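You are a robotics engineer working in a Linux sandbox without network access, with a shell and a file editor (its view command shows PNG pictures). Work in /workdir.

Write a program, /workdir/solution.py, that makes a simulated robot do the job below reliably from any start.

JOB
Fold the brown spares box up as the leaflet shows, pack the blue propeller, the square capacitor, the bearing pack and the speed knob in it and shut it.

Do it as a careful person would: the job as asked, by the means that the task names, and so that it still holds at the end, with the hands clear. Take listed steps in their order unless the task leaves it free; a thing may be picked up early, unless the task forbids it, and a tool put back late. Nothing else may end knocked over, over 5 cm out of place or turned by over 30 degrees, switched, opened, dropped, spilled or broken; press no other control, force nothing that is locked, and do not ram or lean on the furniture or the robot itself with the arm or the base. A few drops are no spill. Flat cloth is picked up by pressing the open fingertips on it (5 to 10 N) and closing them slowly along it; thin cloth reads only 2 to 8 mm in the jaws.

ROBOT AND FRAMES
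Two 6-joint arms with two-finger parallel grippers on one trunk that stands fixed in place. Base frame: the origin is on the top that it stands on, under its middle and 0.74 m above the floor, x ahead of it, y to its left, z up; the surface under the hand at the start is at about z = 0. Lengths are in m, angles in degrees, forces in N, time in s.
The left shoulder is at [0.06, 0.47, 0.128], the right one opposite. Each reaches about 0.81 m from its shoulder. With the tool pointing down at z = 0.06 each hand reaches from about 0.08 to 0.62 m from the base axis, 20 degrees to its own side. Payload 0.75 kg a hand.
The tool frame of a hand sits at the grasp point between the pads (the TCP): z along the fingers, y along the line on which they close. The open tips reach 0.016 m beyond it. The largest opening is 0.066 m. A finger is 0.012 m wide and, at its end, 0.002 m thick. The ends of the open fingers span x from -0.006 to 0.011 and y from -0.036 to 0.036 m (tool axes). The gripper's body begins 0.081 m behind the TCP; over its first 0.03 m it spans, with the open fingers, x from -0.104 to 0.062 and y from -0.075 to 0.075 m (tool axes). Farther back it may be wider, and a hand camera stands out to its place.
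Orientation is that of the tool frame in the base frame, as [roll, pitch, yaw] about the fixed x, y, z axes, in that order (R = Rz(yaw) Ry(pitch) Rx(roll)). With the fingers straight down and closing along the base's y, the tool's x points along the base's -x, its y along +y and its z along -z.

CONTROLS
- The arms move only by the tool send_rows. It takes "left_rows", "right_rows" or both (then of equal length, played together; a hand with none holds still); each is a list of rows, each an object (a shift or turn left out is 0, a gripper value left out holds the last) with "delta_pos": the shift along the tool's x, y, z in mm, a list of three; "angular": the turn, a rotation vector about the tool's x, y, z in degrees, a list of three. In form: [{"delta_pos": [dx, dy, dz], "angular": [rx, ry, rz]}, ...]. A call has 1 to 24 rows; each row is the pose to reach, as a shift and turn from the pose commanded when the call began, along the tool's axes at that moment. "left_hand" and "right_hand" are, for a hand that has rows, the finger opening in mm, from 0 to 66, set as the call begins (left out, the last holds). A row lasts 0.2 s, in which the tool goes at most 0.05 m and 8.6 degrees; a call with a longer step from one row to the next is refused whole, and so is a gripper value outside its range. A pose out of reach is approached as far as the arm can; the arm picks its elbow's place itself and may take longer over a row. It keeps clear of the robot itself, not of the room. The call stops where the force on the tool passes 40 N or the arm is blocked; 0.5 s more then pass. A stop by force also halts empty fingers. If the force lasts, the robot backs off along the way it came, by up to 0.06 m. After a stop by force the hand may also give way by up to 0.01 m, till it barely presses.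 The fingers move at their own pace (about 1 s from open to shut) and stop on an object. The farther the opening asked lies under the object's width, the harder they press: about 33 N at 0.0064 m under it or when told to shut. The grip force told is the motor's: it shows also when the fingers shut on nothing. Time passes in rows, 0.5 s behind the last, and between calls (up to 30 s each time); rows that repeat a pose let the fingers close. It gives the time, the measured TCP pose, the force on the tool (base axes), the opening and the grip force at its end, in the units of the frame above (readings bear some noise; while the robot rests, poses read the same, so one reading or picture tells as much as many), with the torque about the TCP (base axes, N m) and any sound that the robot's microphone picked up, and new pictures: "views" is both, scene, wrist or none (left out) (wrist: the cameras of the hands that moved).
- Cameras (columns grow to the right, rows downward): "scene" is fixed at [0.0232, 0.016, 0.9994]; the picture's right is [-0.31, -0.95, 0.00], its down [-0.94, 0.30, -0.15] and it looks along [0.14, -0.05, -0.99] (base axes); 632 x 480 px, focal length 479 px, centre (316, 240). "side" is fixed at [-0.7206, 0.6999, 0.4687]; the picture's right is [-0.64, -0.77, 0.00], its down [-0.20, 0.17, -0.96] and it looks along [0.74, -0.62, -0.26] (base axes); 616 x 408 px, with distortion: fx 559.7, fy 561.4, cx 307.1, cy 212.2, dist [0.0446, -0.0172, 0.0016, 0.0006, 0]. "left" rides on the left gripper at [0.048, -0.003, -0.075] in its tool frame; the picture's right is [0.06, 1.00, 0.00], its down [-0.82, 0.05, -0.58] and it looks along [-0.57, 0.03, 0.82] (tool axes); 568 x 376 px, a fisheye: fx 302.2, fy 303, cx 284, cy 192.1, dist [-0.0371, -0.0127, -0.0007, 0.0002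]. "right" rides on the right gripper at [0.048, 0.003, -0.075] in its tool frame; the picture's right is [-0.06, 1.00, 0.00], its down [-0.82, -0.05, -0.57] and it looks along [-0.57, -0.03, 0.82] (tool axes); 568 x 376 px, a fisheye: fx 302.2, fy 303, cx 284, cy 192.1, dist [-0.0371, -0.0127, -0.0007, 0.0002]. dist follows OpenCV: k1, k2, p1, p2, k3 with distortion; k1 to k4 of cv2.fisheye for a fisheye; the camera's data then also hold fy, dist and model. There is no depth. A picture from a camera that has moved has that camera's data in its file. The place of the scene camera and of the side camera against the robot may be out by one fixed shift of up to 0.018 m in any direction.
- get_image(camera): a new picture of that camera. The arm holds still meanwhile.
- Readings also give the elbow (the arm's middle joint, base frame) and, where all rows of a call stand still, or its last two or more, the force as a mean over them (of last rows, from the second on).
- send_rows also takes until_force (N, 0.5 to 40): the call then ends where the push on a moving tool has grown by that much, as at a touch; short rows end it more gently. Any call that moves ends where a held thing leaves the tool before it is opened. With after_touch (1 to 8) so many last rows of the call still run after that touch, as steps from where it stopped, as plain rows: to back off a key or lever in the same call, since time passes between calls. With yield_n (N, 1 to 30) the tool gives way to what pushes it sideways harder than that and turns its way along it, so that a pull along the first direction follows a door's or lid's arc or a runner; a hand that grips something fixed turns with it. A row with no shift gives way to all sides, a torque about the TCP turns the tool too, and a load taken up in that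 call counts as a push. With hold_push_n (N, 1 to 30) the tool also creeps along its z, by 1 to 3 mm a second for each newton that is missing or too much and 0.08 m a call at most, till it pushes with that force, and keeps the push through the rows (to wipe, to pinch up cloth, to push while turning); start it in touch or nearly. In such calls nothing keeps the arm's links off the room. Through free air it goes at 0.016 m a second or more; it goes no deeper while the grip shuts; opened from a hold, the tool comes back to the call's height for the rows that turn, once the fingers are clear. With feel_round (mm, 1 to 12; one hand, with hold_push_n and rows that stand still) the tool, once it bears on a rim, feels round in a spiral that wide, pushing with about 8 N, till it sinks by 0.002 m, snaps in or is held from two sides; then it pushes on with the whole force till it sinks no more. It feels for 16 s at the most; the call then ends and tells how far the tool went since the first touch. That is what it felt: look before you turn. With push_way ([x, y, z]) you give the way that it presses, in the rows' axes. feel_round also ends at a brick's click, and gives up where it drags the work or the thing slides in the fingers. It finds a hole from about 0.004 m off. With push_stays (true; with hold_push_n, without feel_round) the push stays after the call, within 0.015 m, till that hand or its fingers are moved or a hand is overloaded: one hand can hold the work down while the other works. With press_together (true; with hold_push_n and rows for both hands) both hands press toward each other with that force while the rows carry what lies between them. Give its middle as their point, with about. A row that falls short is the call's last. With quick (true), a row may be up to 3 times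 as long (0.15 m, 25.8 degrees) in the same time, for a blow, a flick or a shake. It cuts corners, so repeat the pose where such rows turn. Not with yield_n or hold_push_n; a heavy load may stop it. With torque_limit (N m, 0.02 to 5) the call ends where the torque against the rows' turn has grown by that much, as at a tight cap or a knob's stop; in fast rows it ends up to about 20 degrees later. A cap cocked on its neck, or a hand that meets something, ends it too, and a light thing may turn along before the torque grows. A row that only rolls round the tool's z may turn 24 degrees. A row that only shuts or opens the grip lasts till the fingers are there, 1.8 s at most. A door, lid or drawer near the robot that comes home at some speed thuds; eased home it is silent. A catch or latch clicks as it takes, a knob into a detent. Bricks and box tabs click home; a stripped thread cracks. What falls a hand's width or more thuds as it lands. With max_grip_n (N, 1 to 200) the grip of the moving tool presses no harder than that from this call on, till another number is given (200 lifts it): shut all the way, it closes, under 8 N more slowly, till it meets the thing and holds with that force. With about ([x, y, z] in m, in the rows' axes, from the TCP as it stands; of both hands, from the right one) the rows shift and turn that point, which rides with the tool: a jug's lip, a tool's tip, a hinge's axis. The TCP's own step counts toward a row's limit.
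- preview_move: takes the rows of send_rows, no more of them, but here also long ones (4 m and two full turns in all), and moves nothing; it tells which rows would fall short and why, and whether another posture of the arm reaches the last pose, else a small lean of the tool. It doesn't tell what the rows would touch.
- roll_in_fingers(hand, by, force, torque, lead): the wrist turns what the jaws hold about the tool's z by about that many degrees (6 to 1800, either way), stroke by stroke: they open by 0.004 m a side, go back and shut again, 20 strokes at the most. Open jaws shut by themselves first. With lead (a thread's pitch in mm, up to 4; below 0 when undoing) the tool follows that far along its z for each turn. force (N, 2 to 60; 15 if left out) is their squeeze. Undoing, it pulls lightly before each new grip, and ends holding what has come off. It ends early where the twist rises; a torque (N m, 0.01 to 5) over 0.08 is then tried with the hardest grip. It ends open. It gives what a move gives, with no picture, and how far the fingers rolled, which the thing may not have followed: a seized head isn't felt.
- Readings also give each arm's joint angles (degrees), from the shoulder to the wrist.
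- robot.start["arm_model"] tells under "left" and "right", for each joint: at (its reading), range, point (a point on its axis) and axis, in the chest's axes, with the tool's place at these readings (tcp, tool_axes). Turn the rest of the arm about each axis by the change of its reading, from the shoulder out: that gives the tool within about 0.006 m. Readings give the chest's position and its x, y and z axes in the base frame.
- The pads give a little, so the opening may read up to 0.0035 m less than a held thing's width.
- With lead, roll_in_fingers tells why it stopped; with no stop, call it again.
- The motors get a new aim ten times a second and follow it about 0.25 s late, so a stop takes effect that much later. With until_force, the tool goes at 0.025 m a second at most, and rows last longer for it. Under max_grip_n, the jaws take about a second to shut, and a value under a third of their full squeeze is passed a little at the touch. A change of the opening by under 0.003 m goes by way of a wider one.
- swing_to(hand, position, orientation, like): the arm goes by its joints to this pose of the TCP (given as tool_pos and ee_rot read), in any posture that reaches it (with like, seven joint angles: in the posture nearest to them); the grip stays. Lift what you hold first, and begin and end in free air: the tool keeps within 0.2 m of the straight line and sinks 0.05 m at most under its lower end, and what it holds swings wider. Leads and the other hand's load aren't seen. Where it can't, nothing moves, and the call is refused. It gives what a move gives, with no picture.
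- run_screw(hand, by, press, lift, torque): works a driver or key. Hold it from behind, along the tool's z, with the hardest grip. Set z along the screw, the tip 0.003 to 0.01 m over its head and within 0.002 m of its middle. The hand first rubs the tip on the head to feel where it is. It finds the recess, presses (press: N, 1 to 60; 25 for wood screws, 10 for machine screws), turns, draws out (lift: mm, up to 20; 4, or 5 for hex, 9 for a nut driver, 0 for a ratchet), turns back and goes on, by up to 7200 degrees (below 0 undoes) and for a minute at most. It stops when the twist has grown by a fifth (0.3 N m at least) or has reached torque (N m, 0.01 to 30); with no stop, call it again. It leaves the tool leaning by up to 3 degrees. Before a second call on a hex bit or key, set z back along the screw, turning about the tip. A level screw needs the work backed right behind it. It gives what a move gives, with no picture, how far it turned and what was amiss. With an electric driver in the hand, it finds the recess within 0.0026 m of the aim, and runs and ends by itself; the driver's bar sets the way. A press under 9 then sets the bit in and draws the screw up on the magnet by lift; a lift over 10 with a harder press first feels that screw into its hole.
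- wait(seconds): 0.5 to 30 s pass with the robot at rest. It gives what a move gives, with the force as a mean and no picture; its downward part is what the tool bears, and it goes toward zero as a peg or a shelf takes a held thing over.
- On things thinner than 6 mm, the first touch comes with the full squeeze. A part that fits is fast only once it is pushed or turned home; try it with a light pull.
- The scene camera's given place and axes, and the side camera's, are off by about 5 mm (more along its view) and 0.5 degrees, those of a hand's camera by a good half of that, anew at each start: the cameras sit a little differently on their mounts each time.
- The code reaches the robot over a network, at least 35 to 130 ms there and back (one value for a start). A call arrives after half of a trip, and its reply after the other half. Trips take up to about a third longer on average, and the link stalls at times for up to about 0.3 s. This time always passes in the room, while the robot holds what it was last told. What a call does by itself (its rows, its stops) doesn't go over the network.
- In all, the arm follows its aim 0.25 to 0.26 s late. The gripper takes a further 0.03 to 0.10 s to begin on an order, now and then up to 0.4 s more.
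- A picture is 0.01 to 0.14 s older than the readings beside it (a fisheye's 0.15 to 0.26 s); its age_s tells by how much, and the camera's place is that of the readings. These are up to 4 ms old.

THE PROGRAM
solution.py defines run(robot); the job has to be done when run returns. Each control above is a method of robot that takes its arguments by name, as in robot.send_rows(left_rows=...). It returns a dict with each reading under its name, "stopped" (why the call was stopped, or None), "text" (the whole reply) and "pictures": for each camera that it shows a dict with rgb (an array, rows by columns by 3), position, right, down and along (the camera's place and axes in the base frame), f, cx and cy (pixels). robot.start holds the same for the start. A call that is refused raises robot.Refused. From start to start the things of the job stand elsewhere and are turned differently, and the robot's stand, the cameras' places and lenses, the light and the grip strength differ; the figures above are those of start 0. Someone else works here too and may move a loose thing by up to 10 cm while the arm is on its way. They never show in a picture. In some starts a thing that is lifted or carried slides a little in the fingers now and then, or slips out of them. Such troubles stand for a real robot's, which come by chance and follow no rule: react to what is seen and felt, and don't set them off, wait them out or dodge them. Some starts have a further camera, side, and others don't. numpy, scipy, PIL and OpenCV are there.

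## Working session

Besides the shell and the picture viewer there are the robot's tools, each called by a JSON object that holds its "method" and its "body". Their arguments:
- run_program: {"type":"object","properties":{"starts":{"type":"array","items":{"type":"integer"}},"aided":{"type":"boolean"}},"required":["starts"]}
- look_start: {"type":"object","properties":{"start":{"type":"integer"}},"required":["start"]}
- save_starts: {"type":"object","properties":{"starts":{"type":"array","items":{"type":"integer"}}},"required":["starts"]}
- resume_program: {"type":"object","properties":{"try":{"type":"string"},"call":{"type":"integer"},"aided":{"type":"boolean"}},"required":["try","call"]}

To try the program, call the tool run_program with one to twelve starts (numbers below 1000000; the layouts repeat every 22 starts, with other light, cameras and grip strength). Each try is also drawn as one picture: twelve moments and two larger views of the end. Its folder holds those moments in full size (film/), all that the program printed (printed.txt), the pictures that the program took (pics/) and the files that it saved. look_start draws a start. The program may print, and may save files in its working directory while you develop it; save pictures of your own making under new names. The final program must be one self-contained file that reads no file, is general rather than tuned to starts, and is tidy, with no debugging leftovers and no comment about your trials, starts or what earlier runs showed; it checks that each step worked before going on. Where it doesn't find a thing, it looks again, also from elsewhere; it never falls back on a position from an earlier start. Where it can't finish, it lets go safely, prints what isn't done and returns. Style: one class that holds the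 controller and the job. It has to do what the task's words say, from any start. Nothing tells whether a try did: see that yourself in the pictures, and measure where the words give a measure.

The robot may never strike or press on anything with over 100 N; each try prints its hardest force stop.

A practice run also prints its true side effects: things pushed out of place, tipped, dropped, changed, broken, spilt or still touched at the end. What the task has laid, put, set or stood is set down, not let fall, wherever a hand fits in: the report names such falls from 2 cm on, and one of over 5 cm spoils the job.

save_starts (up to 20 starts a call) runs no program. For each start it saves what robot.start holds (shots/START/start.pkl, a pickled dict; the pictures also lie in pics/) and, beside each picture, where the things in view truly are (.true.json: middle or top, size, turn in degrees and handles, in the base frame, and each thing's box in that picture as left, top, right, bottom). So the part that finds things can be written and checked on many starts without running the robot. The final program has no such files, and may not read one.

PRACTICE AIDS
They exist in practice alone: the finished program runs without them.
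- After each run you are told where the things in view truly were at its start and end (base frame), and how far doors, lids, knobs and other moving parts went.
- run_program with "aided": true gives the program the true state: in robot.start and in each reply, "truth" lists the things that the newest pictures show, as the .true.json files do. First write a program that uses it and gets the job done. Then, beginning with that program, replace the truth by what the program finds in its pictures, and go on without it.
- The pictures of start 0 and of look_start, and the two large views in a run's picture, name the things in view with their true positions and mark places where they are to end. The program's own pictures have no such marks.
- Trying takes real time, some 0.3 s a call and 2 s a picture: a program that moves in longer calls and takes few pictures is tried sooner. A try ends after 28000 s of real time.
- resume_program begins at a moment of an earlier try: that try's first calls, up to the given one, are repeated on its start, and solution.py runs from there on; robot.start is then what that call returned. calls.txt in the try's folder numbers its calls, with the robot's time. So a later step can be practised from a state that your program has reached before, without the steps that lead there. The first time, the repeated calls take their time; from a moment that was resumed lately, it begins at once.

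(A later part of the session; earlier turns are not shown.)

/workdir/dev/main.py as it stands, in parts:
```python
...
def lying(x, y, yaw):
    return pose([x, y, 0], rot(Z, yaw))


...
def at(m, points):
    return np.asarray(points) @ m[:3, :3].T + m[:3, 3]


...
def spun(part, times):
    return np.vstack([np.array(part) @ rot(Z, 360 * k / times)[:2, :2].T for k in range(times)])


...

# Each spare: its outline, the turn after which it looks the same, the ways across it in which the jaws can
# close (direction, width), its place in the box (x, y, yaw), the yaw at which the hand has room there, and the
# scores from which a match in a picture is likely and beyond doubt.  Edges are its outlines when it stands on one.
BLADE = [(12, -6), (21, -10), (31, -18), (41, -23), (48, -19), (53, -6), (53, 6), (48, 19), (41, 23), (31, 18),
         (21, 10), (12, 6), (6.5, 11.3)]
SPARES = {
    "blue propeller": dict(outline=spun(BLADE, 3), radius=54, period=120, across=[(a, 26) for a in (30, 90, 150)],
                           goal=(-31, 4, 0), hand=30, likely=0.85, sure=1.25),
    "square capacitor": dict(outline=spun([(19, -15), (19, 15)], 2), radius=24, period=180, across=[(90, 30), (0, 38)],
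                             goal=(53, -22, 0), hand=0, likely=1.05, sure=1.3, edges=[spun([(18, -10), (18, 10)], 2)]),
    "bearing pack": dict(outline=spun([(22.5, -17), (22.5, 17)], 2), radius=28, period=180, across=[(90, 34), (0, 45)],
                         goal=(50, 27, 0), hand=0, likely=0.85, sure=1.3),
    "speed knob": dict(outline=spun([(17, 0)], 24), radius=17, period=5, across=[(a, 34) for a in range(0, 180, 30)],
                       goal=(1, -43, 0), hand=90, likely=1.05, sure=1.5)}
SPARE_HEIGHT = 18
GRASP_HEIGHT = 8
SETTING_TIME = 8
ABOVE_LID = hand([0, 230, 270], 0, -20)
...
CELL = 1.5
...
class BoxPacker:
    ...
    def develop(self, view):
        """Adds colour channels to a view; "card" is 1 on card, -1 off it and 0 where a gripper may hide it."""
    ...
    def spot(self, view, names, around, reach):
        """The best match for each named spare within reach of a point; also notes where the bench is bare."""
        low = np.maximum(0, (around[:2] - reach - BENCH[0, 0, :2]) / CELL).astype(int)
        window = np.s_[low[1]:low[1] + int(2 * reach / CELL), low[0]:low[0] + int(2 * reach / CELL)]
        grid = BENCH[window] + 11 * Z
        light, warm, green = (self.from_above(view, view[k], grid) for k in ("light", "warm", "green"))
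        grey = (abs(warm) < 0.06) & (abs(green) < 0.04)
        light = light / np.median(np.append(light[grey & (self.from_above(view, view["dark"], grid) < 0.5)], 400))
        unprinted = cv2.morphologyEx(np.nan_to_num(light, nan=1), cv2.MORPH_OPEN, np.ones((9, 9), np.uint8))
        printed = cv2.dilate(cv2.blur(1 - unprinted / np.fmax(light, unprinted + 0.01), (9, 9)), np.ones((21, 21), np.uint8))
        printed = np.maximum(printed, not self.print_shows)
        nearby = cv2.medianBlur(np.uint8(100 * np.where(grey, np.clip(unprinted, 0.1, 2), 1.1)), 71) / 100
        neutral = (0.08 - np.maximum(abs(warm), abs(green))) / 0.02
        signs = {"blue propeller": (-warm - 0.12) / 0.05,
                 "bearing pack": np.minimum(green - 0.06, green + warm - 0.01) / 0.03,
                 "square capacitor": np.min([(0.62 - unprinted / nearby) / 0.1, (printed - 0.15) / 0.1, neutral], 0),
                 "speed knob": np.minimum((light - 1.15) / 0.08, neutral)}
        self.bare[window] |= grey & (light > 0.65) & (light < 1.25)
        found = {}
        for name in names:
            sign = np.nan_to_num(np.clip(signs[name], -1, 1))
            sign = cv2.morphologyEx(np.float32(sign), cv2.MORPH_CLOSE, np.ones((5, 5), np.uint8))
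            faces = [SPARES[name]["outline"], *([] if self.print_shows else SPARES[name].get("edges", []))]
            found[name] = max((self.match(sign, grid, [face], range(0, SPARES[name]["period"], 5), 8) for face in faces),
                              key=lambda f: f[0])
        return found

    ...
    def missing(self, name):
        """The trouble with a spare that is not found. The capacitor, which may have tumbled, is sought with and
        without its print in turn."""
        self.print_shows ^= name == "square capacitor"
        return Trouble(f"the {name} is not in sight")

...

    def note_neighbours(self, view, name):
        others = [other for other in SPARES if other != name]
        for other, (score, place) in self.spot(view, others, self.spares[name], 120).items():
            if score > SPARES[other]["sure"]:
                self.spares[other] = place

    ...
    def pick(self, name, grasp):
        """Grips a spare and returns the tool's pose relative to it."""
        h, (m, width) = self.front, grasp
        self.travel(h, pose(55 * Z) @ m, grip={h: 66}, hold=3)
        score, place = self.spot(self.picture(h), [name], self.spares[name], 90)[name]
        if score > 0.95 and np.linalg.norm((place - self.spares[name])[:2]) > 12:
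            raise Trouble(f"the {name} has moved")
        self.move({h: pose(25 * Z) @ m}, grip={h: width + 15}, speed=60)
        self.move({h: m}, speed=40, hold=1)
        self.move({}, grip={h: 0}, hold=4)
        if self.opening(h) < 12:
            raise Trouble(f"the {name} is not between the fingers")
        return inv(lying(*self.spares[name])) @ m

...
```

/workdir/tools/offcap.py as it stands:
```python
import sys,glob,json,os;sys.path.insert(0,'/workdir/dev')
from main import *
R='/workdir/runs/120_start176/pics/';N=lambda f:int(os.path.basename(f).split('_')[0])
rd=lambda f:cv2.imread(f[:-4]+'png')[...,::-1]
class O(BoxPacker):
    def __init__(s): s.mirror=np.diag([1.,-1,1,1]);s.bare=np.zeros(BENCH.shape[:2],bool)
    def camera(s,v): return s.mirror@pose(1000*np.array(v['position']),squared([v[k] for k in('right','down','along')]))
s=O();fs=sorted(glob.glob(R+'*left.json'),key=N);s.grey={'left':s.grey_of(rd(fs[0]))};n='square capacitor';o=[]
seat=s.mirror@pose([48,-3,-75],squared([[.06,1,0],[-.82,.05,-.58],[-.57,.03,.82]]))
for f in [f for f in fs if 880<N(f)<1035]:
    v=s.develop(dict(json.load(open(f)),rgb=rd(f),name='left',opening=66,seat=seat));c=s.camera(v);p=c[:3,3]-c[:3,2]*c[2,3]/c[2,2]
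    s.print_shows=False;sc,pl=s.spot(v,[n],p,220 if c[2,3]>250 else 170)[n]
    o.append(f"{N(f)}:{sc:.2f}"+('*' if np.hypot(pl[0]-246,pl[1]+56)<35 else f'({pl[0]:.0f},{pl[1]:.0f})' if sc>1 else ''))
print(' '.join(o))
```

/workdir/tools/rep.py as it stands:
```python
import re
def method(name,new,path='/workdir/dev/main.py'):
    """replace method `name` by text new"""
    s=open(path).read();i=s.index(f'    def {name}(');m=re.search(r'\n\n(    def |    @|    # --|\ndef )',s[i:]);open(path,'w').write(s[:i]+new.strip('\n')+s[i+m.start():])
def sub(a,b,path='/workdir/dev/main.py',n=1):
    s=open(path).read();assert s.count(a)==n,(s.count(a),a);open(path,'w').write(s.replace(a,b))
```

```bash
cd /workdir && python3 - <<'EOF'
import glob,os
N=lambda f:int(os.path.basename(f).split('_')[0])
P=sorted(N(f) for f in glob.glob('/workdir/runs/120_start176/pics/*.png') if N(f)>0)
C=[int(l.split()[0]) for l in open('/workdir/runs/120_start176/calls.txt') if 'get_image' in l]
print(len(P),len(C),[(p,c) for p,c in zip(P,C) if p in(841,859,882)])
EOF
```

```text
771 771 [(841, 794), (859, 812), (882, 835)]
```

```bash
cd /workdir && cat >> dev/spy.py <<'EOF'
def stand_cap(s):
    s.spares['square capacitor'][:2]=[246,-56];s.spares['blue propeller'][:2]=[156,-27]
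EOF
tools/m "11,10,load='121_start176',sync=794,pre=pack_cap"
```

```text
(no output)
```

{"method": "resume_program", "body": {"try": "120_start176", "call": 794, "aided": true}}

```text
start 176: the program ran to its end; ended at 1336 s after 106 calls; force stops 0; side effects: none; picture: runs/122_start176/film.png
truly, at the start (base frame, m): brown spares box middle [0.204, -0.107, 0.002], turned 149.0 degrees; blue propeller middle [0.322, 0.23, 0.01], turned -120.0 degrees; brown spares box inside top [0.203, -0.108, 0.003], turned 149.0 degrees; square capacitor middle [0.122, 0.152, 0.009], turned -96.0 degrees; bearing pack middle [0.186, 0.192, 0.009], turned 98.0 degrees; speed knob middle [0.267, 0.121, 0.009], turned -122.0 degrees; brown spares box wall top middle [0.271, 0.005, 0.002], turned to -0.0 degrees (shut 90.0, open 0.0); brown spares box inner wall middle [0.285, 0.028, 0.002], turned to 0.0 degrees (shut 90.0, open 0.0); brown spares box front wall middle [0.257, -0.018, 0.002], turned to -0.0 degrees (shut 90.0, open 0.0); brown spares box left front ear middle [0.352, -0.073, 0.002], turned to -0.0 degrees (shut 90.0, open 0.0); brown spares box right front ear middle [0.163, 0.04, 0.002], turned to -0.0 degrees (shut 90.0, open 0.0); brown spares box left side middle [0.299, -0.164, 0.002], turned to 0.0 degrees (shut 90.0, open 0.0); brown spares box right side middle [0.109, -0.05, 0.002], turned to 0.0 degrees (shut 90.0, open 0.0); leaflet middle [0.497, -0.153, 0.133], turned -86.0 degrees; brown spares box back wall middle [0.151, -0.195, 0.002], turned to -0.0 degrees (shut 90.0, open 0.0); brown spares box left back ear middle [0.246, -0.252, 0.002], turned to 0.0 degrees (shut 90.0, open 0.0)
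truly, at the end (base frame, m): brown spares box middle [0.189, 0.031, 0.002], turned 179.0 degrees; blue propeller middle [0.16, 0.026, 0.013], turned -3.0 degrees; brown spares box inside top [0.189, 0.03, 0.003], turned 179.0 degrees; square capacitor middle [0.245, 0.056, 0.012], turned -4.0 degrees; bearing pack middle [0.209, 0.307, 0.009], turned 98.0 degrees; speed knob middle [0.287, 0.272, 0.009], turned -98.0 degrees; brown spares box wall top middle [0.191, 0.107, 0.05], turned to 86.0 degrees (shut 90.0, open 0.0); brown spares box left front ear middle [0.248, 0.106, 0.026], turned to 89.6 degrees (shut 90.0, open 0.0); brown spares box left side middle [0.276, 0.029, 0.026], turned to 89.3 degrees (shut 90.0, open 0.0); brown spares box inner wall middle [0.191, 0.104, 0.026], turned to 93.2 degrees (shut 90.0, open 0.0); brown spares box front wall middle [0.191, 0.111, 0.026], turned to 89.4 degrees (shut 90.0, open 0.0); brown spares box left back ear middle [0.247, -0.044, 0.026], turned to 94.2 degrees (shut 90.0, open 0.0); brown spares box right front ear middle [0.133, 0.109, 0.026], turned to 89.6 degrees (shut 90.0, open 0.0); brown spares box right side middle [0.102, 0.033, 0.026], turned to 89.4 degrees (shut 90.0, open 0.0); brown spares box back wall middle [0.187, -0.069, 0.013], turned to 29.0 degrees (shut 90.0, open 0.0); brown spares box right back ear middle [0.128, -0.041, 0.026], turned to 94.2 degrees (shut 90.0, open 0.0)
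truly, parts that move: brown spares box wall top turns from 90 (shut) to 0 (open) degrees: -0 at the start, -0.2 to 99 on the way, 86 at the end; brown spares box inner wall turns from 90 (shut) to 0 (open) degrees: 0 at the start, 0 to 109.3 on the way, 93.2 at the end; brown spares box front wall turns from 90 (shut) to 0 (open) degrees: -0 at the start, -0.1 to 90.7 on the way, 89.4 at the end; brown spares box left front ear turns from 90 (shut) to 0 (open) degrees: -0 at the start, -11.8 to 158.4 on the way, 89.6 at the end; brown spares box right front ear turns from 90 (shut) to 0 (open) degrees: -0 at the start, -12.7 to 158.8 on the way, 89.6 at the end; brown spares box left side turns from 90 (shut) to 0 (open) degrees: 0 at the start, 0 to 140.2 on the way, 89.3 at the end; brown spares box right side turns from 90 (shut) to 0 (open) degrees: 0 at the start, 0 to 140.6 on the way, 89.4 at the end; brown spares box back wall turns from 90 (shut) to 0 (open) degrees: -0 at the start, -0.4 to 90.7 on the way, 29 at the end
```

```bash
cd /workdir && cat runs/122_*/out.txt | cut -c1-140 | grep -v "would fall short" | tail -n +4 | head -40; tools/m "11,13,load='121_start176',sync=835,pre=stand_cap"
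```

```text
801 anchor left [ 1.3 -2.6  3.7] 0.8s pack:1354/inspect:995/hover:989/travel:448
804 survey [96 97] err [-1.6 -1.3  0.3] FL=79
812 locate square capacitor [ 252. -300.   15.] [121, 125] err [ -2.  -5. -90.]
   others [-4. -1. -8.] [ 1.  -0.5 -2. ] [4. 0. 0.]
813 grasp square capacitor True (array([ 255.2, -299.1,   24.6]), array([ 0.,  0., -1.]), 30.0)
Trying again, because the square capacitor has slipped out [pack:1371/carry:854].
834 survey [96 97] err [-1.6 -1.3  0.3] 
842 locate square capacitor [ 255.  -277.5  110. ] [130, 133] err [3.  1.5 7. ]
   others [-4. -1. -8.] [-0.5  2.5 -2. ] [-2. -1.  2.]
842 grasp square capacitor True None
846 locate square capacitor [ 255.  -277.5  105. ] [132] err [3.  1.5 2. ]
   others [-4. -1. -8.] [-0.5  2.5 -2. ] [-0.5  2.   2. ]
847 grasp square capacitor False (array([ 258.2, -276.6,   24.6]), array([ 0.,  0., -1.]), 38.0)
869 survey [96 97] err [-1.5 -1.5  0.3] 
873 locate square capacitor [ 264.  -322.5  100. ] [143] err [ 3.   2.5 -4. ]
   others [-4. -1. -8.] [-0.5  2.5 -2. ] [-0.5  3.5  2. ]
874 grasp square capacitor True (array([ 263.4, -319.3,   24.6]), array([ 0.,  0., -1.]), 30.0)
900 locate square capacitor [243. -54.   5.] [167] err [-2.  2.  1.]
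```

{"method": "resume_program", "body": {"try": "120_start176", "call": 835, "aided": true}}

```text
start 176: the program ran to its end; ended at 1656 s after 334 calls; force stops 0; side effects: none; picture: runs/123_start176/film.png
truly, at the start (base frame, m): brown spares box middle [0.204, -0.107, 0.002], turned 149.0 degrees; blue propeller middle [0.322, 0.23, 0.01], turned -120.0 degrees; brown spares box inside top [0.203, -0.108, 0.003], turned 149.0 degrees; square capacitor middle [0.122, 0.152, 0.009], turned -96.0 degrees; bearing pack middle [0.186, 0.192, 0.009], turned 98.0 degrees; speed knob middle [0.267, 0.121, 0.009], turned -122.0 degrees; brown spares box wall top middle [0.271, 0.005, 0.002], turned to -0.0 degrees (shut 90.0, open 0.0); brown spares box inner wall middle [0.285, 0.028, 0.002], turned to 0.0 degrees (shut 90.0, open 0.0); brown spares box front wall middle [0.257, -0.018, 0.002], turned to -0.0 degrees (shut 90.0, open 0.0); brown spares box left front ear middle [0.352, -0.073, 0.002], turned to -0.0 degrees (shut 90.0, open 0.0); brown spares box right front ear middle [0.163, 0.04, 0.002], turned to -0.0 degrees (shut 90.0, open 0.0); brown spares box left side middle [0.299, -0.164, 0.002], turned to 0.0 degrees (shut 90.0, open 0.0); brown spares box right side middle [0.109, -0.05, 0.002], turned to 0.0 degrees (shut 90.0, open 0.0); leaflet middle [0.497, -0.153, 0.133], turned -86.0 degrees; brown spares box back wall middle [0.151, -0.195, 0.002], turned to -0.0 degrees (shut 90.0, open 0.0); brown spares box left back ear middle [0.246, -0.252, 0.002], turned to 0.0 degrees (shut 90.0, open 0.0)
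truly, at the end (base frame, m): brown spares box middle [0.187, 0.034, 0.002], turned 178.0 degrees; blue propeller middle [0.158, 0.03, 0.013], turned -3.0 degrees; brown spares box inside top [0.187, 0.033, 0.003], turned 178.0 degrees; square capacitor middle [0.244, 0.059, 0.022], turned 97.0 degrees; bearing pack middle [0.237, 0.01, 0.012], turned 176.0 degrees; marker pen middle [0.53, 0.4, 0.009], turned -78.0 degrees; brown spares box wall top middle [0.189, 0.11, 0.05], turned to 91.0 degrees (shut 90.0, open 0.0); leaflet middle [0.497, -0.153, 0.133], turned -86.0 degrees; brown spares box front wall middle [0.189, 0.114, 0.026], turned to 89.4 degrees (shut 90.0, open 0.0); brown spares box inner wall middle [0.189, 0.107, 0.026], turned to 88.1 degrees (shut 90.0, open 0.0); brown spares box lid flap middle [0.189, 0.102, 0.023], turned to 85.2 degrees (shut 90.0, open 0.0); desk calendar middle [0.61, 0.26, 0.065], turned -98.0 degrees; brown spares box left back ear middle [0.244, -0.042, 0.026], turned to 93.3 degrees (shut 90.0, open 0.0); brown spares box back wall middle [0.185, -0.046, 0.026], turned to 88.0 degrees (shut 90.0, open 0.0)
truly, parts that move: brown spares box wall top turns from 90 (shut) to 0 (open) degrees: -0 at the start, -0 to 91.1 on the way, 91 at the end; brown spares box inner wall turns from 90 (shut) to 0 (open) degrees: 0 at the start, 0 to 93.2 on the way, 88.1 at the end; brown spares box front wall turns from 90 (shut) to 0 (open) degrees: -0 at the start, -0 to 89.5 on the way, 89.4 at the end; brown spares box left front ear turns from 90 (shut) to 0 (open) degrees: -0 at the start, -0 to -0 on the way, -0 at the end; brown spares box right front ear turns from 90 (shut) to 0 (open) degrees: -0 at the start, -0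 to 89.6 on the way, 89.6 at the end; brown spares box left side turns from 90 (shut) to 0 (open) degrees: 0 at the start, 0 to 89.8 on the way, 89.8 at the end; brown spares box right side turns from 90 (shut) to 0 (open) degrees: 0 at the start, 0 to 89.8 on the way, 89.8 at the end; brown spares box back wall turns from 90 (shut) to 0 (open) degrees: -0 at the start, -0 to 90.7 on the way, 88 at the end
```

```bash
cd /workdir && cp dev/main_v8.py solution.py; cat runs/123_*/out.txt | cut -c1-140 | grep -v -E "would fall short|others|survey|anchor" | tail -n +4 | head -40
```

```text
849 locate blue propeller [154.5 -27.    0. ] [148] err [-5.5 -1.  -3. ]
1006 search capa 104/33 [0. 0. 2.]
1006 locate square capacitor [246. -56.  90.] [49, 96, 88, 46, 85, 70, 104, 97, 46, 46, 75, 46, 82, 46, 84, 46, 94, 46, 46, 46, 46, 45, 46, 
Trying again, because the square capacitor is not in sight [locate:801/search:782/missing:764].
1022 locate square capacitor [244.5 -48.    0. ] [151] err [ -1.5   8.  -88. ]
1032 locate bearing pack [ 208.5 -304.5   80. ] [164] err [-0.5  2.5 -2. ]
1033 grasp bearing pack True (array([ 209.1, -301.3,   24.6]), array([ 0.,  0., -1.]), 34.0)
1059 locate bearing pack [238.5  -4.5   5. ] [168] err [-0.5  2.5  2. ]
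1073 locate speed knob [ 283.5 -270.     0. ] [168, 169] err [-0.5  2.   2. ]
1074 grasp speed knob True (array([ 283.5, -266.7,   24.6]), array([ 0.,  0., -1.]), 34.0)
1104 locate speed knob [189.  -73.5   0. ] [134, 117] err [-3.   3.5  0. ]
== 11 pack the spares @1104 t=1542 real=176
1140 paused tip [ 0.  55.7 29.2] d [ 0.   0.8 -2.4] w 65.9 F6 err [ 0.1 -0.5  0.1] WT=91 IW=88 nFE=90 BW=88 LID=95 FL=85
1146 paused tip [  1.1 230.2 273. ] d [1.1 0.2 3. ] w 65.9 F1 err [ 0.4  1.5 -0.1] 
== 12 shut the lid @1157 t=1639 real=242
== 13 take the hands away @1162 t=1649 real=246
== END err [-0.8  4.   0.2] WT=91 IW=88 FW=89 BW=88 fBE=93 FL=85
```

```bash
cd /workdir; cp dev/main.py dev/main_v9a.py; sed -n '1,9p' tools/offcap.py > /tmp/o.py; cat >> /tmp/o.py <<'EOF'
T=[];s.print_shows=True;M=BoxPacker.match
def mm(e,g,o,y,m):
    r=M(e,g,o,y,m);im=cv2.cvtColor(cv2.resize(np.uint8(127+127*e),None,fx=3,fy=3,interpolation=0),cv2.COLOR_GRAY2BGR)
    P=((at(lying(*r[1]),np.insert(o[0],2,0,1))-g[0,0])[:,:2]/CELL+.5)*3;cv2.polylines(im,[np.int32(P)],True,(0,0,255));T.append(im)
    print(np.round(r[0],2),r[1],[int(100*M(e,g,o,[a],m)[0]) for a in range(0,180,15)]);return r
s.match=mm
for k in (851,855,859):
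    f=R+f'{k}_left.json';v=s.develop(dict(json.load(open(f)),rgb=rd(f),name='left',opening=66,seat=seat))
    s.spot(v,[n],np.array([254.,-295]),60)
cv2.imwrite('/workdir/view/a.png',np.hstack(T))
EOF
python3 /tmp/o.py
```

```text
1.16 [ 259.5 -298.5  120. ] [108, 106, 103, 100, 102, 112, 114, 114, 116, 111, 105, 104]
1.28 [ 255.  -298.5   15. ] [126, 127, 113, 105, 110, 116, 114, 122, 119, 113, 110, 117]
1.27 [ 256.5 -295.5  110. ] [119, 116, 115, 110, 111, 120, 120, 124, 123, 118, 113, 111]
```

View /workdir/view/a.png

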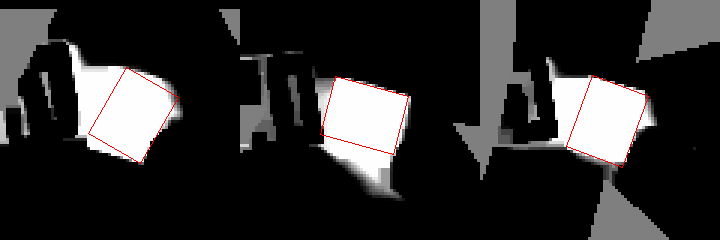

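```bash
cd /workdir && tools/py - <<'EOF'
from rep import *
import re
p='/workdir/dev/main.py';s=open(p).read()
a=s.index('# Each spare: its outline');b=s.index('SPARE_HEIGHT = 18')
s=s[:a]+'''# Each spare: its outline, the turn after which it looks the same, the ways across it in which the jaws can
# close (direction, width), how much wider they open for it, its place in the box (x, y, yaw), the yaw at which
# the hand has room there, the scores from which a match in a picture is likely and beyond doubt, and its
# outlines when it stands on an edge.
BLADE = [(12, -6), (21, -10), (31, -18), (41, -23), (48, -19), (53, -6), (53, 6), (48, 19), (41, 23), (31, 18),
         (21, 10), (12, 6), (6.5, 11.3)]
SPARES = {
    "blue propeller": dict(outline=spun(BLADE, 3), radius=54, period=120, across=[(a, 26) for a in (30, 90, 150)],
                           play=15, goal=(-31, 4, 0), hand=30, likely=0.85, sure=1.25, edges=[]),
    "square capacitor": dict(outline=spun([(19, -15), (19, 15)], 2), radius=24, period=180, across=[(90, 30), (0, 38)],
                             play=23, goal=(53, -22, 0), hand=0, likely=1.05, sure=1.3,
                             edges=[spun([(18, -10), (18, 10)], 2)]),
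    "bearing pack": dict(outline=spun([(22.5, -17), (22.5, 17)], 2), radius=28, period=180, across=[(90, 34), (0, 45)],
                         play=15, goal=(50, 27, 0), hand=0, likely=0.85, sure=1.3, edges=[]),
    "speed knob": dict(outline=spun([(17, 0)], 24), radius=17, period=5, across=[(a, 34) for a in range(0, 180, 30)],
                       play=15, goal=(1, -43, 0), hand=90, likely=1.05, sure=1.5, edges=[])}
'''+s[b:]
open(p,'w').write(s)
sub('SPARES[name].get("edges", [])','SPARES[name]["edges"]')
sub('grip={h: width + 15}','grip={h: width + SPARES[name]["play"]}')
sub('''        """The trouble with a spare that is not found. The capacitor, which may have tumbled, is sought with and
        without its print in turn."""''','''        """The trouble with a spare that is not found.

        The capacitor may have tumbled, so it is sought with and without its print in turn.
        """''')
sub('''    def note_neighbours(self, view, name):
''','''    def note_neighbours(self, view, name):
        """Updates the places of the spares that a close view shows beside this one."""
''')
EOF
python3 -c "import sys;sys.path.insert(0,'dev');import main" && cp dev/main.py dev/main_v9.py && cp dev/main.py solution.py
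```

```text
(no output)
```

{"method": "run_program", "body": {"starts": [190,191,192,193,194,195,196,197,198,199,200,201]}}

```text
start 190: the program ran to its end; ended at 1589 s after 1096 calls; force stops 0; side effects: none; picture: runs/124_start190/film.png
truly, at the start (base frame, m): brown spares box middle [0.164, 0.018, 0.002], turned 0.0 degrees; blue propeller middle [0.086, -0.275, 0.01], turned -154.0 degrees; brown spares box inside top [0.164, 0.019, 0.003], turned 0.0 degrees; square capacitor middle [0.224, -0.311, 0.009], turned 24.0 degrees; bearing pack middle [0.316, -0.22, 0.009], turned -132.0 degrees; speed knob middle [0.283, -0.428, 0.009], turned -167.0 degrees; brown spares box inner wall middle [0.163, -0.14, 0.002], turned to 0.0 degrees (shut 90.0, open 0.0); brown spares box right front ear middle [0.274, -0.088, 0.002], turned to -0.0 degrees (shut 90.0, open 0.0); brown spares box wall top middle [0.163, -0.113, 0.002], turned to -0.0 degrees (shut 90.0, open 0.0); brown spares box lid flap middle [0.165, 0.313, 0.002], turned to 0.0 degrees (shut 90.0, open 0.0); brown spares box right lid wing middle [0.265, 0.222, 0.002], turned to 0.0 degrees (shut 90.0, open 0.0); brown spares box front wall middle [0.163, -0.085, 0.002], turned to -0.0 degrees (shut 90.0, open 0.0); brown spares box lid middle [0.165, 0.219, 0.002], turned to 0.0 degrees (shut 90.0, open 0.0); brown spares box left front ear middle [0.053, -0.087, 0.002], turned to -0.0 degrees (shut 90.0, open 0.0); brown spares box right side middle [0.274, 0.017, 0.002], turned to 0.0 degrees (shut 90.0, open 0.0)
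truly, at the end (base frame, m): brown spares box middle [0.185, -0.037, 0.002], turned 1.0 degrees; blue propeller middle [0.156, -0.031, 0.013], turned 117.0 degrees; brown spares box inside top [0.185, -0.035, 0.003], turned 1.0 degrees; square capacitor middle [0.239, -0.06, 0.012], turned 1.0 degrees; bearing pack middle [0.233, -0.011, 0.012], turned -176.0 degrees; speed knob middle [0.187, -0.082, 0.012], turned -164.0 degrees; brown spares box wall top middle [0.187, -0.113, 0.05], turned to 90.2 degrees (shut 90.0, open 0.0); brown spares box right front ear middle [0.244, -0.112, 0.026], turned to 89.6 degrees (shut 90.0, open 0.0); brown spares box front wall middle [0.187, -0.116, 0.026], turned to 89.4 degrees (shut 90.0, open 0.0); brown spares box inner wall middle [0.186, -0.109, 0.026], turned to 88.9 degrees (shut 90.0, open 0.0); brown spares box lid flap middle [0.186, -0.105, 0.024], turned to 85.3 degrees (shut 90.0, open 0.0); brown spares box left front ear middle [0.129, -0.114, 0.026], turned to 89.6 degrees (shut 90.0, open 0.0); brown spares box right back ear middle [0.243, 0.039, 0.026], turned to 92.7 degrees (shut 90.0, open 0.0); brown spares box back wall middle [0.183, 0.043, 0.026], turned to 87.9 degrees (shut 90.0, open 0.0)
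truly, parts that move: brown spares box inner wall turns from 90 (shut) to 0 (open) degrees: 0 at the start, 0 to 110.6 on the way, 88.9 at the end; brown spares box right front ear turns from 90 (shut) to 0 (open) degrees: -0 at the start, -9.1 to 158.8 on the way, 89.6 at the end; brown spares box wall top turns from 90 (shut) to 0 (open) degrees: -0 at the start, -0.1 to 98 on the way, 90.2 at the end; brown spares box lid flap turns from 90 (shut) to 0 (open) degrees: 0 at the start, -17.5 to 129.2 on the way, 85.3 at the end; brown spares box right lid wing turns from 90 (shut) to 0 (open) degrees: 0 at the start, -0.3 to 154.5 on the way, 91.6 at the end; brown spares box front wall turns from 90 (shut) to 0 (open) degrees: -0 at the start, -0 to 90.6 on the way, 89.4 at the end; brown spares box lid turns from 90 (shut) to 0 (open) degrees: 0 at the start, -1.5 to 94.4 on the way, 94.4 at the end; brown spares box left front ear turns from 90 (shut) to 0 (open) degrees: -0 at the start, -9.7 to 158.7 on the way, 89.6 at the end
Trying again, because the ear is not between the fingers.

start 191: the program ran to its end; ended at 1523 s after 1059 calls; force stops 0; side effects: none; picture: runs/124_start191/film.png
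truly, at the start (base frame, m): brown spares box middle [0.169, 0.018, 0.002], turned 166.0 degrees; blue propeller middle [0.237, 0.228, 0.01], turned -94.0 degrees; brown spares box inside top [0.169, 0.016, 0.003], turned 166.0 degrees; square capacitor middle [0.368, 0.314, 0.009], turned -68.0 degrees; bearing pack middle [0.109, 0.307, 0.009], turned 100.0 degrees; speed knob middle [0.403, 0.221, 0.009], turned 118.0 degrees; marker pen middle [0.53, 0.4, 0.009], turned -78.0 degrees; leaflet middle [0.467, -0.189, 0.133], turned -97.0 degrees; desk calendar middle [0.61, 0.26, 0.065], turned -98.0 degrees; brown spares box left lid wing middle [0.219, -0.204, 0.002], turned to 0.0 degrees (shut 90.0, open 0.0); brown spares box lid flap middle [0.1, -0.268, 0.002], turned to 0.0 degrees (shut 90.0, open 0.0); brown spares box inner wall middle [0.206, 0.171, 0.002], turned to -0.0 degrees (shut 90.0, open 0.0); brown spares box wall top middle [0.2, 0.145, 0.002], turned to -0.0 degrees (shut 90.0, open 0.0); brown spares box left back ear middle [0.252, -0.108, 0.002], turned to 0.0 degrees (shut 90.0, open 0.0); brown spares box left front ear middle [0.301, 0.094, 0.002], turned to -0.0 degrees (shut 90.0, open 0.0); brown spares box lid middle [0.122, -0.178, 0.002], turned to 0.0 degrees (shut 90.0, open 0.0)
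truly, at the end (base frame, m): brown spares box middle [0.185, 0.036, 0.002], turned 179.0 degrees; blue propeller middle [0.157, 0.031, 0.013], turned -4.0 degrees; brown spares box inside top [0.185, 0.034, 0.003], turned 179.0 degrees; square capacitor middle [0.243, 0.057, 0.012], turned -2.0 degrees; bearing pack middle [0.235, 0.008, 0.012], turned 178.0 degrees; speed knob middle [0.188, 0.081, 0.012], turned 117.0 degrees; leaflet middle [0.467, -0.189, 0.133], turned -97.0 degrees; marker pen middle [0.53, 0.4, 0.009], turned -78.0 degrees; brown spares box wall top middle [0.187, 0.112, 0.049], turned to 91.4 degrees (shut 90.0, open 0.0); brown spares box left front ear middle [0.244, 0.111, 0.026], turned to 89.6 degrees (shut 90.0, open 0.0); brown spares box front wall middle [0.187, 0.115, 0.026], turned to 89.4 degrees (shut 90.0, open 0.0); brown spares box inner wall middle [0.187, 0.108, 0.026], turned to 87.7 degrees (shut 90.0, open 0.0); brown spares box lid flap middle [0.187, 0.104, 0.023], turned to 85.0 degrees (shut 90.0, open 0.0); desk calendar middle [0.61, 0.26, 0.065], turned -98.0 degrees; brown spares box left back ear middle [0.243, -0.041, 0.026], turned to 90.8 degrees (shut 90.0, open 0.0); brown spares box back wall middle [0.183, -0.044, 0.026], turned to 87.8 degrees (shut 90.0, open 0.0)
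truly, parts that move: brown spares box left lid wing turns from 90 (shut) to 0 (open) degrees: 0 at the start, -1.3 to 152.3 on the way, 90.2 at the end; brown spares box lid flap turns from 90 (shut) to 0 (open) degrees: 0 at the start, -16.5 to 132 on the way, 85 at the end; brown spares box inner wall turns from 90 (shut) to 0 (open) degrees: -0 at the start, -0 to 110.7 on the way, 87.7 at the end; brown spares box wall top turns from 90 (shut) to 0 (open) degrees: -0 at the start, -0.2 to 98.9 on the way, 91.4 at the end; brown spares box left back ear turns from 90 (shut) to 0 (open) degrees: 0 at the start, -12.7 to 155.6 on the way, 90.8 at the end; brown spares box left front ear turns from 90 (shut) to 0 (open) degrees: -0 at the start, -12.8 to 158.7 on the way, 89.6 at the end; brown spares box lid turns from 90 (shut) to 0 (open) degrees: 0 at the start, -1.9 to 94.7 on the way, 94.7 at the end; brown spares box front wall turns from 90 (shut) to 0 (open) degrees: -0 at the start, -0 to 90.7 on the way, 89.4 at the end
Trying again, because the bearing pack is not between the fingers.

start 192: the program ran to its end; ended at 1434 s after 948 calls; force stops 0; side effects: none; picture: runs/124_start192/film.png
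truly, at the start (base frame, m): brown spares box middle [0.221, 0.089, 0.002], turned 26.0 degrees; blue propeller middle [0.028, -0.161, 0.01], turned -81.0 degrees; brown spares box inside top [0.22, 0.091, 0.003], turned 26.0 degrees; square capacitor middle [0.136, -0.086, 0.009], turned 145.0 degrees; bearing pack middle [0.288, -0.227, 0.009], turned -33.0 degrees; speed knob middle [0.154, -0.274, 0.009], turned -125.0 degrees; brown spares box front wall middle [0.267, -0.004, 0.002], turned to -0.0 degrees (shut 90.0, open 0.0); brown spares box wall top middle [0.279, -0.028, 0.002], turned to -0.0 degrees (shut 90.0, open 0.0); brown spares box inner wall middle [0.291, -0.052, 0.002], turned to 0.0 degrees (shut 90.0, open 0.0); brown spares box right front ear middle [0.366, 0.044, 0.002], turned to -0.0 degrees (shut 90.0, open 0.0); brown spares box left front ear middle [0.168, -0.054, 0.002], turned to -0.0 degrees (shut 90.0, open 0.0); brown spares box right side middle [0.32, 0.138, 0.002], turned to 0.0 degrees (shut 90.0, open 0.0); brown spares box left side middle [0.122, 0.04, 0.002], turned to 0.0 degrees (shut 90.0, open 0.0); brown spares box back wall middle [0.175, 0.182, 0.002], turned to -0.0 degrees (shut 90.0, open 0.0); brown spares box right back ear middle [0.275, 0.23, 0.002], turned to 0.0 degrees (shut 90.0, open 0.0); brown spares box left back ear middle [0.076, 0.132, 0.002], turned to 0.0 degrees (shut 90.0, open 0.0)
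truly, at the end (base frame, m): brown spares box middle [0.185, -0.027, 0.002], turned 2.0 degrees; blue propeller middle [0.15, -0.026, 0.013], turned -122.0 degrees; brown spares box inside top [0.185, -0.025, 0.003], turned 2.0 degrees; square capacitor middle [0.238, -0.05, 0.012], turned 3.0 degrees; bearing pack middle [0.234, 0.0, 0.012], turned -178.0 degrees; speed knob middle [0.187, -0.072, 0.012], turned -133.0 degrees; brown spares box wall top middle [0.187, -0.103, 0.05], turned to 90.9 degrees (shut 90.0, open 0.0); brown spares box right front ear middle [0.245, -0.101, 0.026], turned to 89.6 degrees (shut 90.0, open 0.0); brown spares box front wall middle [0.188, -0.107, 0.026], turned to 89.4 degrees (shut 90.0, open 0.0); brown spares box inner wall middle [0.187, -0.099, 0.026], turned to 88.2 degrees (shut 90.0, open 0.0); brown spares box lid flap middle [0.187, -0.095, 0.024], turned to 84.8 degrees (shut 90.0, open 0.0); brown spares box left front ear middle [0.13, -0.105, 0.026], turned to 89.6 degrees (shut 90.0, open 0.0); brown spares box right back ear middle [0.242, 0.051, 0.026], turned to 89.4 degrees (shut 90.0, open 0.0); brown spares box back wall middle [0.182, 0.053, 0.026], turned to 87.5 degrees (shut 90.0, open 0.0)
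truly, parts that move: brown spares box front wall turns from 90 (shut) to 0 (open) degrees: -0 at the start, -0.1 to 90.7 on the way, 89.4 at the end; brown spares box wall top turns from 90 (shut) to 0 (open) degrees: -0 at the start, -0.2 to 99 on the way, 90.9 at the end; brown spares box inner wall turns from 90 (shut) to 0 (open) degrees: 0 at the start, 0 to 110.9 on the way, 88.2 at the end; brown spares box right front ear turns from 90 (shut) to 0 (open) degrees: -0 at the start, -9.4 to 158.1 on the way, 89.6 at the end; brown spares box left front ear turns from 90 (shut) to 0 (open) degrees: -0 at the start, -13.9 to 159 on the way, 89.6 at the end; brown spares box right side turns from 90 (shut) to 0 (open) degrees: 0 at the start, 0 to 139.1 on the way, 89.7 at the end; brown spares box left side turns from 90 (shut) to 0 (open) degrees: 0 at the start, 0 to 141.2 on the way, 89.7 at the end; brown spares box back wall turns from 90 (shut) to 0 (open) degrees: -0 at the start, -0.5 to 90.7 on the way, 87.5 at the end

start 193: the program ran to its end; ended at 1086 s after 812 calls; force stops 0; side effects: none; picture: runs/124_start193/film.png
truly, at the start (base frame, m): brown spares box middle [0.211, -0.105, 0.002], turned 172.0 degrees; blue propeller middle [0.131, 0.176, 0.01], turned -124.0 degrees; brown spares box inside top [0.211, -0.106, 0.003], turned 172.0 degrees; square capacitor middle [0.067, 0.334, 0.009], turned 177.0 degrees; bearing pack middle [0.029, 0.096, 0.009], turned -82.0 degrees; speed knob middle [0.234, 0.317, 0.009], turned 130.0 degrees; brown spares box wall top middle [0.228, 0.025, 0.002], turned to -0.0 degrees (shut 90.0, open 0.0); brown spares box inner wall middle [0.232, 0.052, 0.002], turned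 to 0.0 degrees (shut 90.0, open 0.0); brown spares box front wall middle [0.225, -0.002, 0.002], turned to -0.0 degrees (shut 90.0, open 0.0); brown spares box left front ear middle [0.335, -0.015, 0.002], turned to -0.0 degrees (shut 90.0, open 0.0); brown spares box left side middle [0.321, -0.119, 0.002], turned to 0.0 degrees (shut 90.0, open 0.0); brown spares box right front ear middle [0.116, 0.014, 0.002], turned to -0.0 degrees (shut 90.0, open 0.0); brown spares box right side middle [0.101, -0.09, 0.002], turned to 0.0 degrees (shut 90.0, open 0.0); leaflet middle [0.491, -0.162, 0.133], turned -87.0 degrees; brown spares box back wall middle [0.197, -0.207, 0.002], turned to -0.0 degrees (shut 90.0, open 0.0); brown spares box left back ear middle [0.307, -0.221, 0.002], turned to 0.0 degrees (shut 90.0, open 0.0)
truly, at the end (base frame, m): brown spares box middle [0.175, -0.012, 0.002], turned 179.0 degrees; blue propeller middle [0.32, 0.301, 0.01], turned -122.0 degrees; brown spares box inside top [0.175, -0.014, 0.003], turned 179.0 degrees; square capacitor middle [0.067, 0.334, 0.009], turned 177.0 degrees; bearing pack middle [0.176, 0.307, 0.009], turned -140.0 degrees; speed knob middle [0.234, 0.317, 0.009], turned 130.0 degrees; brown spares box back wall middle [0.173, -0.115, 0.002], turned to 0.0 degrees (shut 90.0, open 0.0); brown spares box left back ear middle [0.264, -0.116, 0.025], turned to -0.7 degrees (shut 90.0, open 0.0); brown spares box right front ear middle [0.066, 0.095, 0.002], turned to 0.0 degrees (shut 90.0, open 0.0); brown spares box wall top middle [0.177, 0.119, 0.002], turned to -0.0 degrees (shut 90.0, open 0.0); brown spares box inner wall middle [0.177, 0.146, 0.002], turned to 0.1 degrees (shut 90.0, open 0.0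); brown spares box front wall middle [0.176, 0.091, 0.002], turned to 0.1 degrees (shut 90.0, open 0.0); brown spares box lid middle [0.172, -0.213, 0.002], turned to -0.0 degrees (shut 90.0, open 0.0); brown spares box right back ear middle [0.063, -0.113, 0.002], turned to 0.4 degrees (shut 90.0, open 0.0); brown spares box left side middle [0.265, -0.013, 0.025], turned to 80.2 degrees (shut 90.0, open 0.0); brown spares box right lid wing middle [0.071, -0.215, 0.002], turned to 0.3 degrees (shut 90.0, open 0.0)
truly, parts that move: brown spares box wall top turns from 90 (shut) to 0 (open) degrees: -0 at the start, -0.2 to -0 on the way, -0 at the end; brown spares box inner wall turns from 90 (shut) to 0 (open) degrees: 0 at the start, 0 to 0.3 on the way, 0.1 at the end; brown spares box front wall turns from 90 (shut) to 0 (open) degrees: -0 at the start, -0.1 to 0.5 on the way, 0.1 at the end; brown spares box left front ear turns from 90 (shut) to 0 (open) degrees: -0 at the start, -4.8 to 2.4 on the way, -0.7 at the end; brown spares box left side turns from 90 (shut) to 0 (open) degrees: 0 at the start, 0 to 136.9 on the way, 80.2 at the end; brown spares box right front ear turns from 90 (shut) to 0 (open) degrees: -0 at the start, -0 to 4.5 on the way, 0 at the end; brown spares box right side turns from 90 (shut) to 0 (open) degrees: 0 at the start, 0 to 14.9 on the way, 0.5 at the end; brown spares box back wall turns from 90 (shut) to 0 (open) degrees: -0 at the start, -0 to 0.3 on the way, 0 at the end
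Trying again, because the ear has slipped out.
Trying again, because the ear has slipped out.
Trying again, because the ear has slipped out.
Trying again, because the ear has slipped out.
Trying again, because the ear has slipped out.
Trying again, because the ear is not between the fingers.
Trying again, because the ear has slipped out.
Trying again, because the ear has slipped out.
Trying again, because the ear has slipped out.
Trying again, because the ear has slipped out.
Trying again, because the ear has slipped out.
Trying again, because the ear has slipped out.
Trying again, because the ear has slipped out.
Trying again, because the ear has slipped out.
Trying again, because the ear has slipped out.
Stopped, because a side does not stand up. Not done: fold the sides up; fold the front ears in; fold the front wall up; roll the inner wall in; fold the back ears in; fold the back wall up; fold the wings in; fold the flap in; pack the spares; shut the lid; take the hands away.

start 194: the program ran to its end; ended at 1554 s after 986 calls; force stops 0; side effects: none; picture: runs/124_start194/film.png
truly, at the start (base frame, m): brown spares box middle [0.197, -0.14, 0.002], turned -176.0 degrees; blue propeller middle [0.22, 0.189, 0.01], turned -61.0 degrees; brown spares box inside top [0.197, -0.142, 0.003], turned -176.0 degrees; square capacitor middle [0.107, 0.121, 0.009], turned 43.0 degrees; bearing pack middle [0.068, 0.35, 0.009], turned -5.0 degrees; speed knob middle [0.335, 0.11, 0.009], turned 97.0 degrees; brown spares box left front ear middle [0.299, -0.027, 0.002], turned to -0.0 degrees (shut 90.0, open 0.0); leaflet middle [0.442, -0.191, 0.133], turned -86.0 degrees; brown spares box left side middle [0.308, -0.132, 0.002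], turned to 0.0 degrees (shut 90.0, open 0.0); brown spares box front wall middle [0.189, -0.037, 0.002], turned to -0.0 degrees (shut 90.0, open 0.0); brown spares box wall top middle [0.187, -0.01, 0.002], turned to -0.0 degrees (shut 90.0, open 0.0); brown spares box inner wall middle [0.185, 0.017, 0.002], turned to 0.0 degrees (shut 90.0, open 0.0); brown spares box left back ear middle [0.315, -0.234, 0.002], turned to 0.0 degrees (shut 90.0, open 0.0); brown spares box back wall middle [0.205, -0.243, 0.002], turned to -0.0 degrees (shut 90.0, open 0.0); brown spares box right front ear middle [0.079, -0.044, 0.002], turned to -0.0 degrees (shut 90.0, open 0.0); brown spares box right side middle [0.087, -0.149, 0.002], turned to 0.0 degrees (shut 90.0, open 0.0)
truly, at the end (base frame, m): brown spares box middle [0.183, 0.032, 0.002], turned 178.0 degrees; blue propeller middle [0.155, 0.025, 0.013], turned -3.0 degrees; brown spares box inside top [0.183, 0.03, 0.003], turned 178.0 degrees; square capacitor middle [0.238, 0.053, 0.012], turned -179.0 degrees; bearing pack middle [0.234, 0.004, 0.012], turned -2.0 degrees; speed knob middle [0.187, 0.075, 0.012], turned 96.0 degrees; leaflet middle [0.442, -0.191, 0.133], turned -86.0 degrees; marker pen middle [0.53, 0.4, 0.009], turned -78.0 degrees; brown spares box wall top middle [0.186, 0.108, 0.049], turned to 91.2 degrees (shut 90.0, open 0.0); brown spares box left front ear middle [0.243, 0.106, 0.026], turned to 89.6 degrees (shut 90.0, open 0.0); brown spares box front wall middle [0.186, 0.111, 0.026], turned to 89.4 degrees (shut 90.0, open 0.0); brown spares box inner wall middle [0.186, 0.104, 0.026], turned to 88.0 degrees (shut 90.0, open 0.0); brown spares box lid flap middle [0.186, 0.099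, 0.024], turned to 85.0 degrees (shut 90.0, open 0.0); desk calendar middle [0.61, 0.26, 0.065], turned -98.0 degrees; brown spares box left back ear middle [0.241, -0.045, 0.026], turned to 91.4 degrees (shut 90.0, open 0.0); brown spares box back wall middle [0.181, -0.048, 0.026], turned to 87.8 degrees (shut 90.0, open 0.0)
truly, parts that move: brown spares box left front ear turns from 90 (shut) to 0 (open) degrees: -0 at the start, -11.1 to 158.8 on the way, 89.6 at the end; brown spares box left side turns from 90 (shut) to 0 (open) degrees: 0 at the start, 0 to 139.9 on the way, 89.8 at the end; brown spares box front wall turns from 90 (shut) to 0 (open) degrees: -0 at the start, -0.1 to 90.7 on the way, 89.4 at the end; brown spares box wall top turns from 90 (shut) to 0 (open) degrees: -0 at the start, -0.3 to 98.8 on the way, 91.2 at the end; brown spares box inner wall turns from 90 (shut) to 0 (open) degrees: 0 at the start, 0 to 110.7 on the way, 88 at the end; brown spares box left back ear turns from 90 (shut) to 0 (open) degrees: 0 at the start, -11 to 156.5 on the way, 91.4 at the end; brown spares box back wall turns from 90 (shut) to 0 (open) degrees: -0 at the start, -0.5 to 90.7 on the way, 87.8 at the end; brown spares box right front ear turns from 90 (shut) to 0 (open) degrees: -0 at the start, -11.9 to 158.8 on the way, 89.6 at the end

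start 195: the program ran to its end; ended at 1754 s after 1149 calls; force stops 1, the hardest at 40 N; side effects: none; picture: runs/124_start195/film.png
truly, at the start (base frame, m): brown spares box middle [0.171, -0.1, 0.002], turned 157.0 degrees; blue propeller middle [0.342, 0.261, 0.01], turned 103.0 degrees; brown spares box inside top [0.171, -0.101, 0.003], turned 157.0 degrees; square capacitor middle [0.369, 0.151, 0.009], turned -81.0 degrees; bearing pack middle [0.066, 0.211, 0.009], turned -20.0 degrees; speed knob middle [0.152, 0.255, 0.009], turned 121.0 degrees; leaflet middle [0.461, -0.124, 0.133], turned -97.0 degrees; brown spares box left front ear middle [0.315, -0.047, 0.002], turned to -0.0 degrees (shut 90.0, open 0.0); brown spares box left side middle [0.273, -0.144, 0.002], turned to 0.0 degrees (shut 90.0, open 0.0); brown spares box wall top middle [0.224, 0.02, 0.002], turned to -0.0 degrees (shut 90.0, open 0.0); brown spares box inner wall middle [0.234, 0.045, 0.002], turned to 0.0 degrees (shut 90.0, open 0.0); brown spares box front wall middle [0.213, -0.005, 0.002], turned to -0.0 degrees (shut 90.0, open 0.0); brown spares box left back ear middle [0.232, -0.238, 0.002], turned to 0.0 degrees (shut 90.0, open 0.0); brown spares box right front ear middle [0.112, 0.041, 0.002], turned to -0.0 degrees (shut 90.0, open 0.0); marker pen middle [0.53, 0.4, 0.009], turned -78.0 degrees; brown spares box back wall middle [0.13, -0.194, 0.002], turned to -0.0 degrees (shut 90.0, open 0.0)
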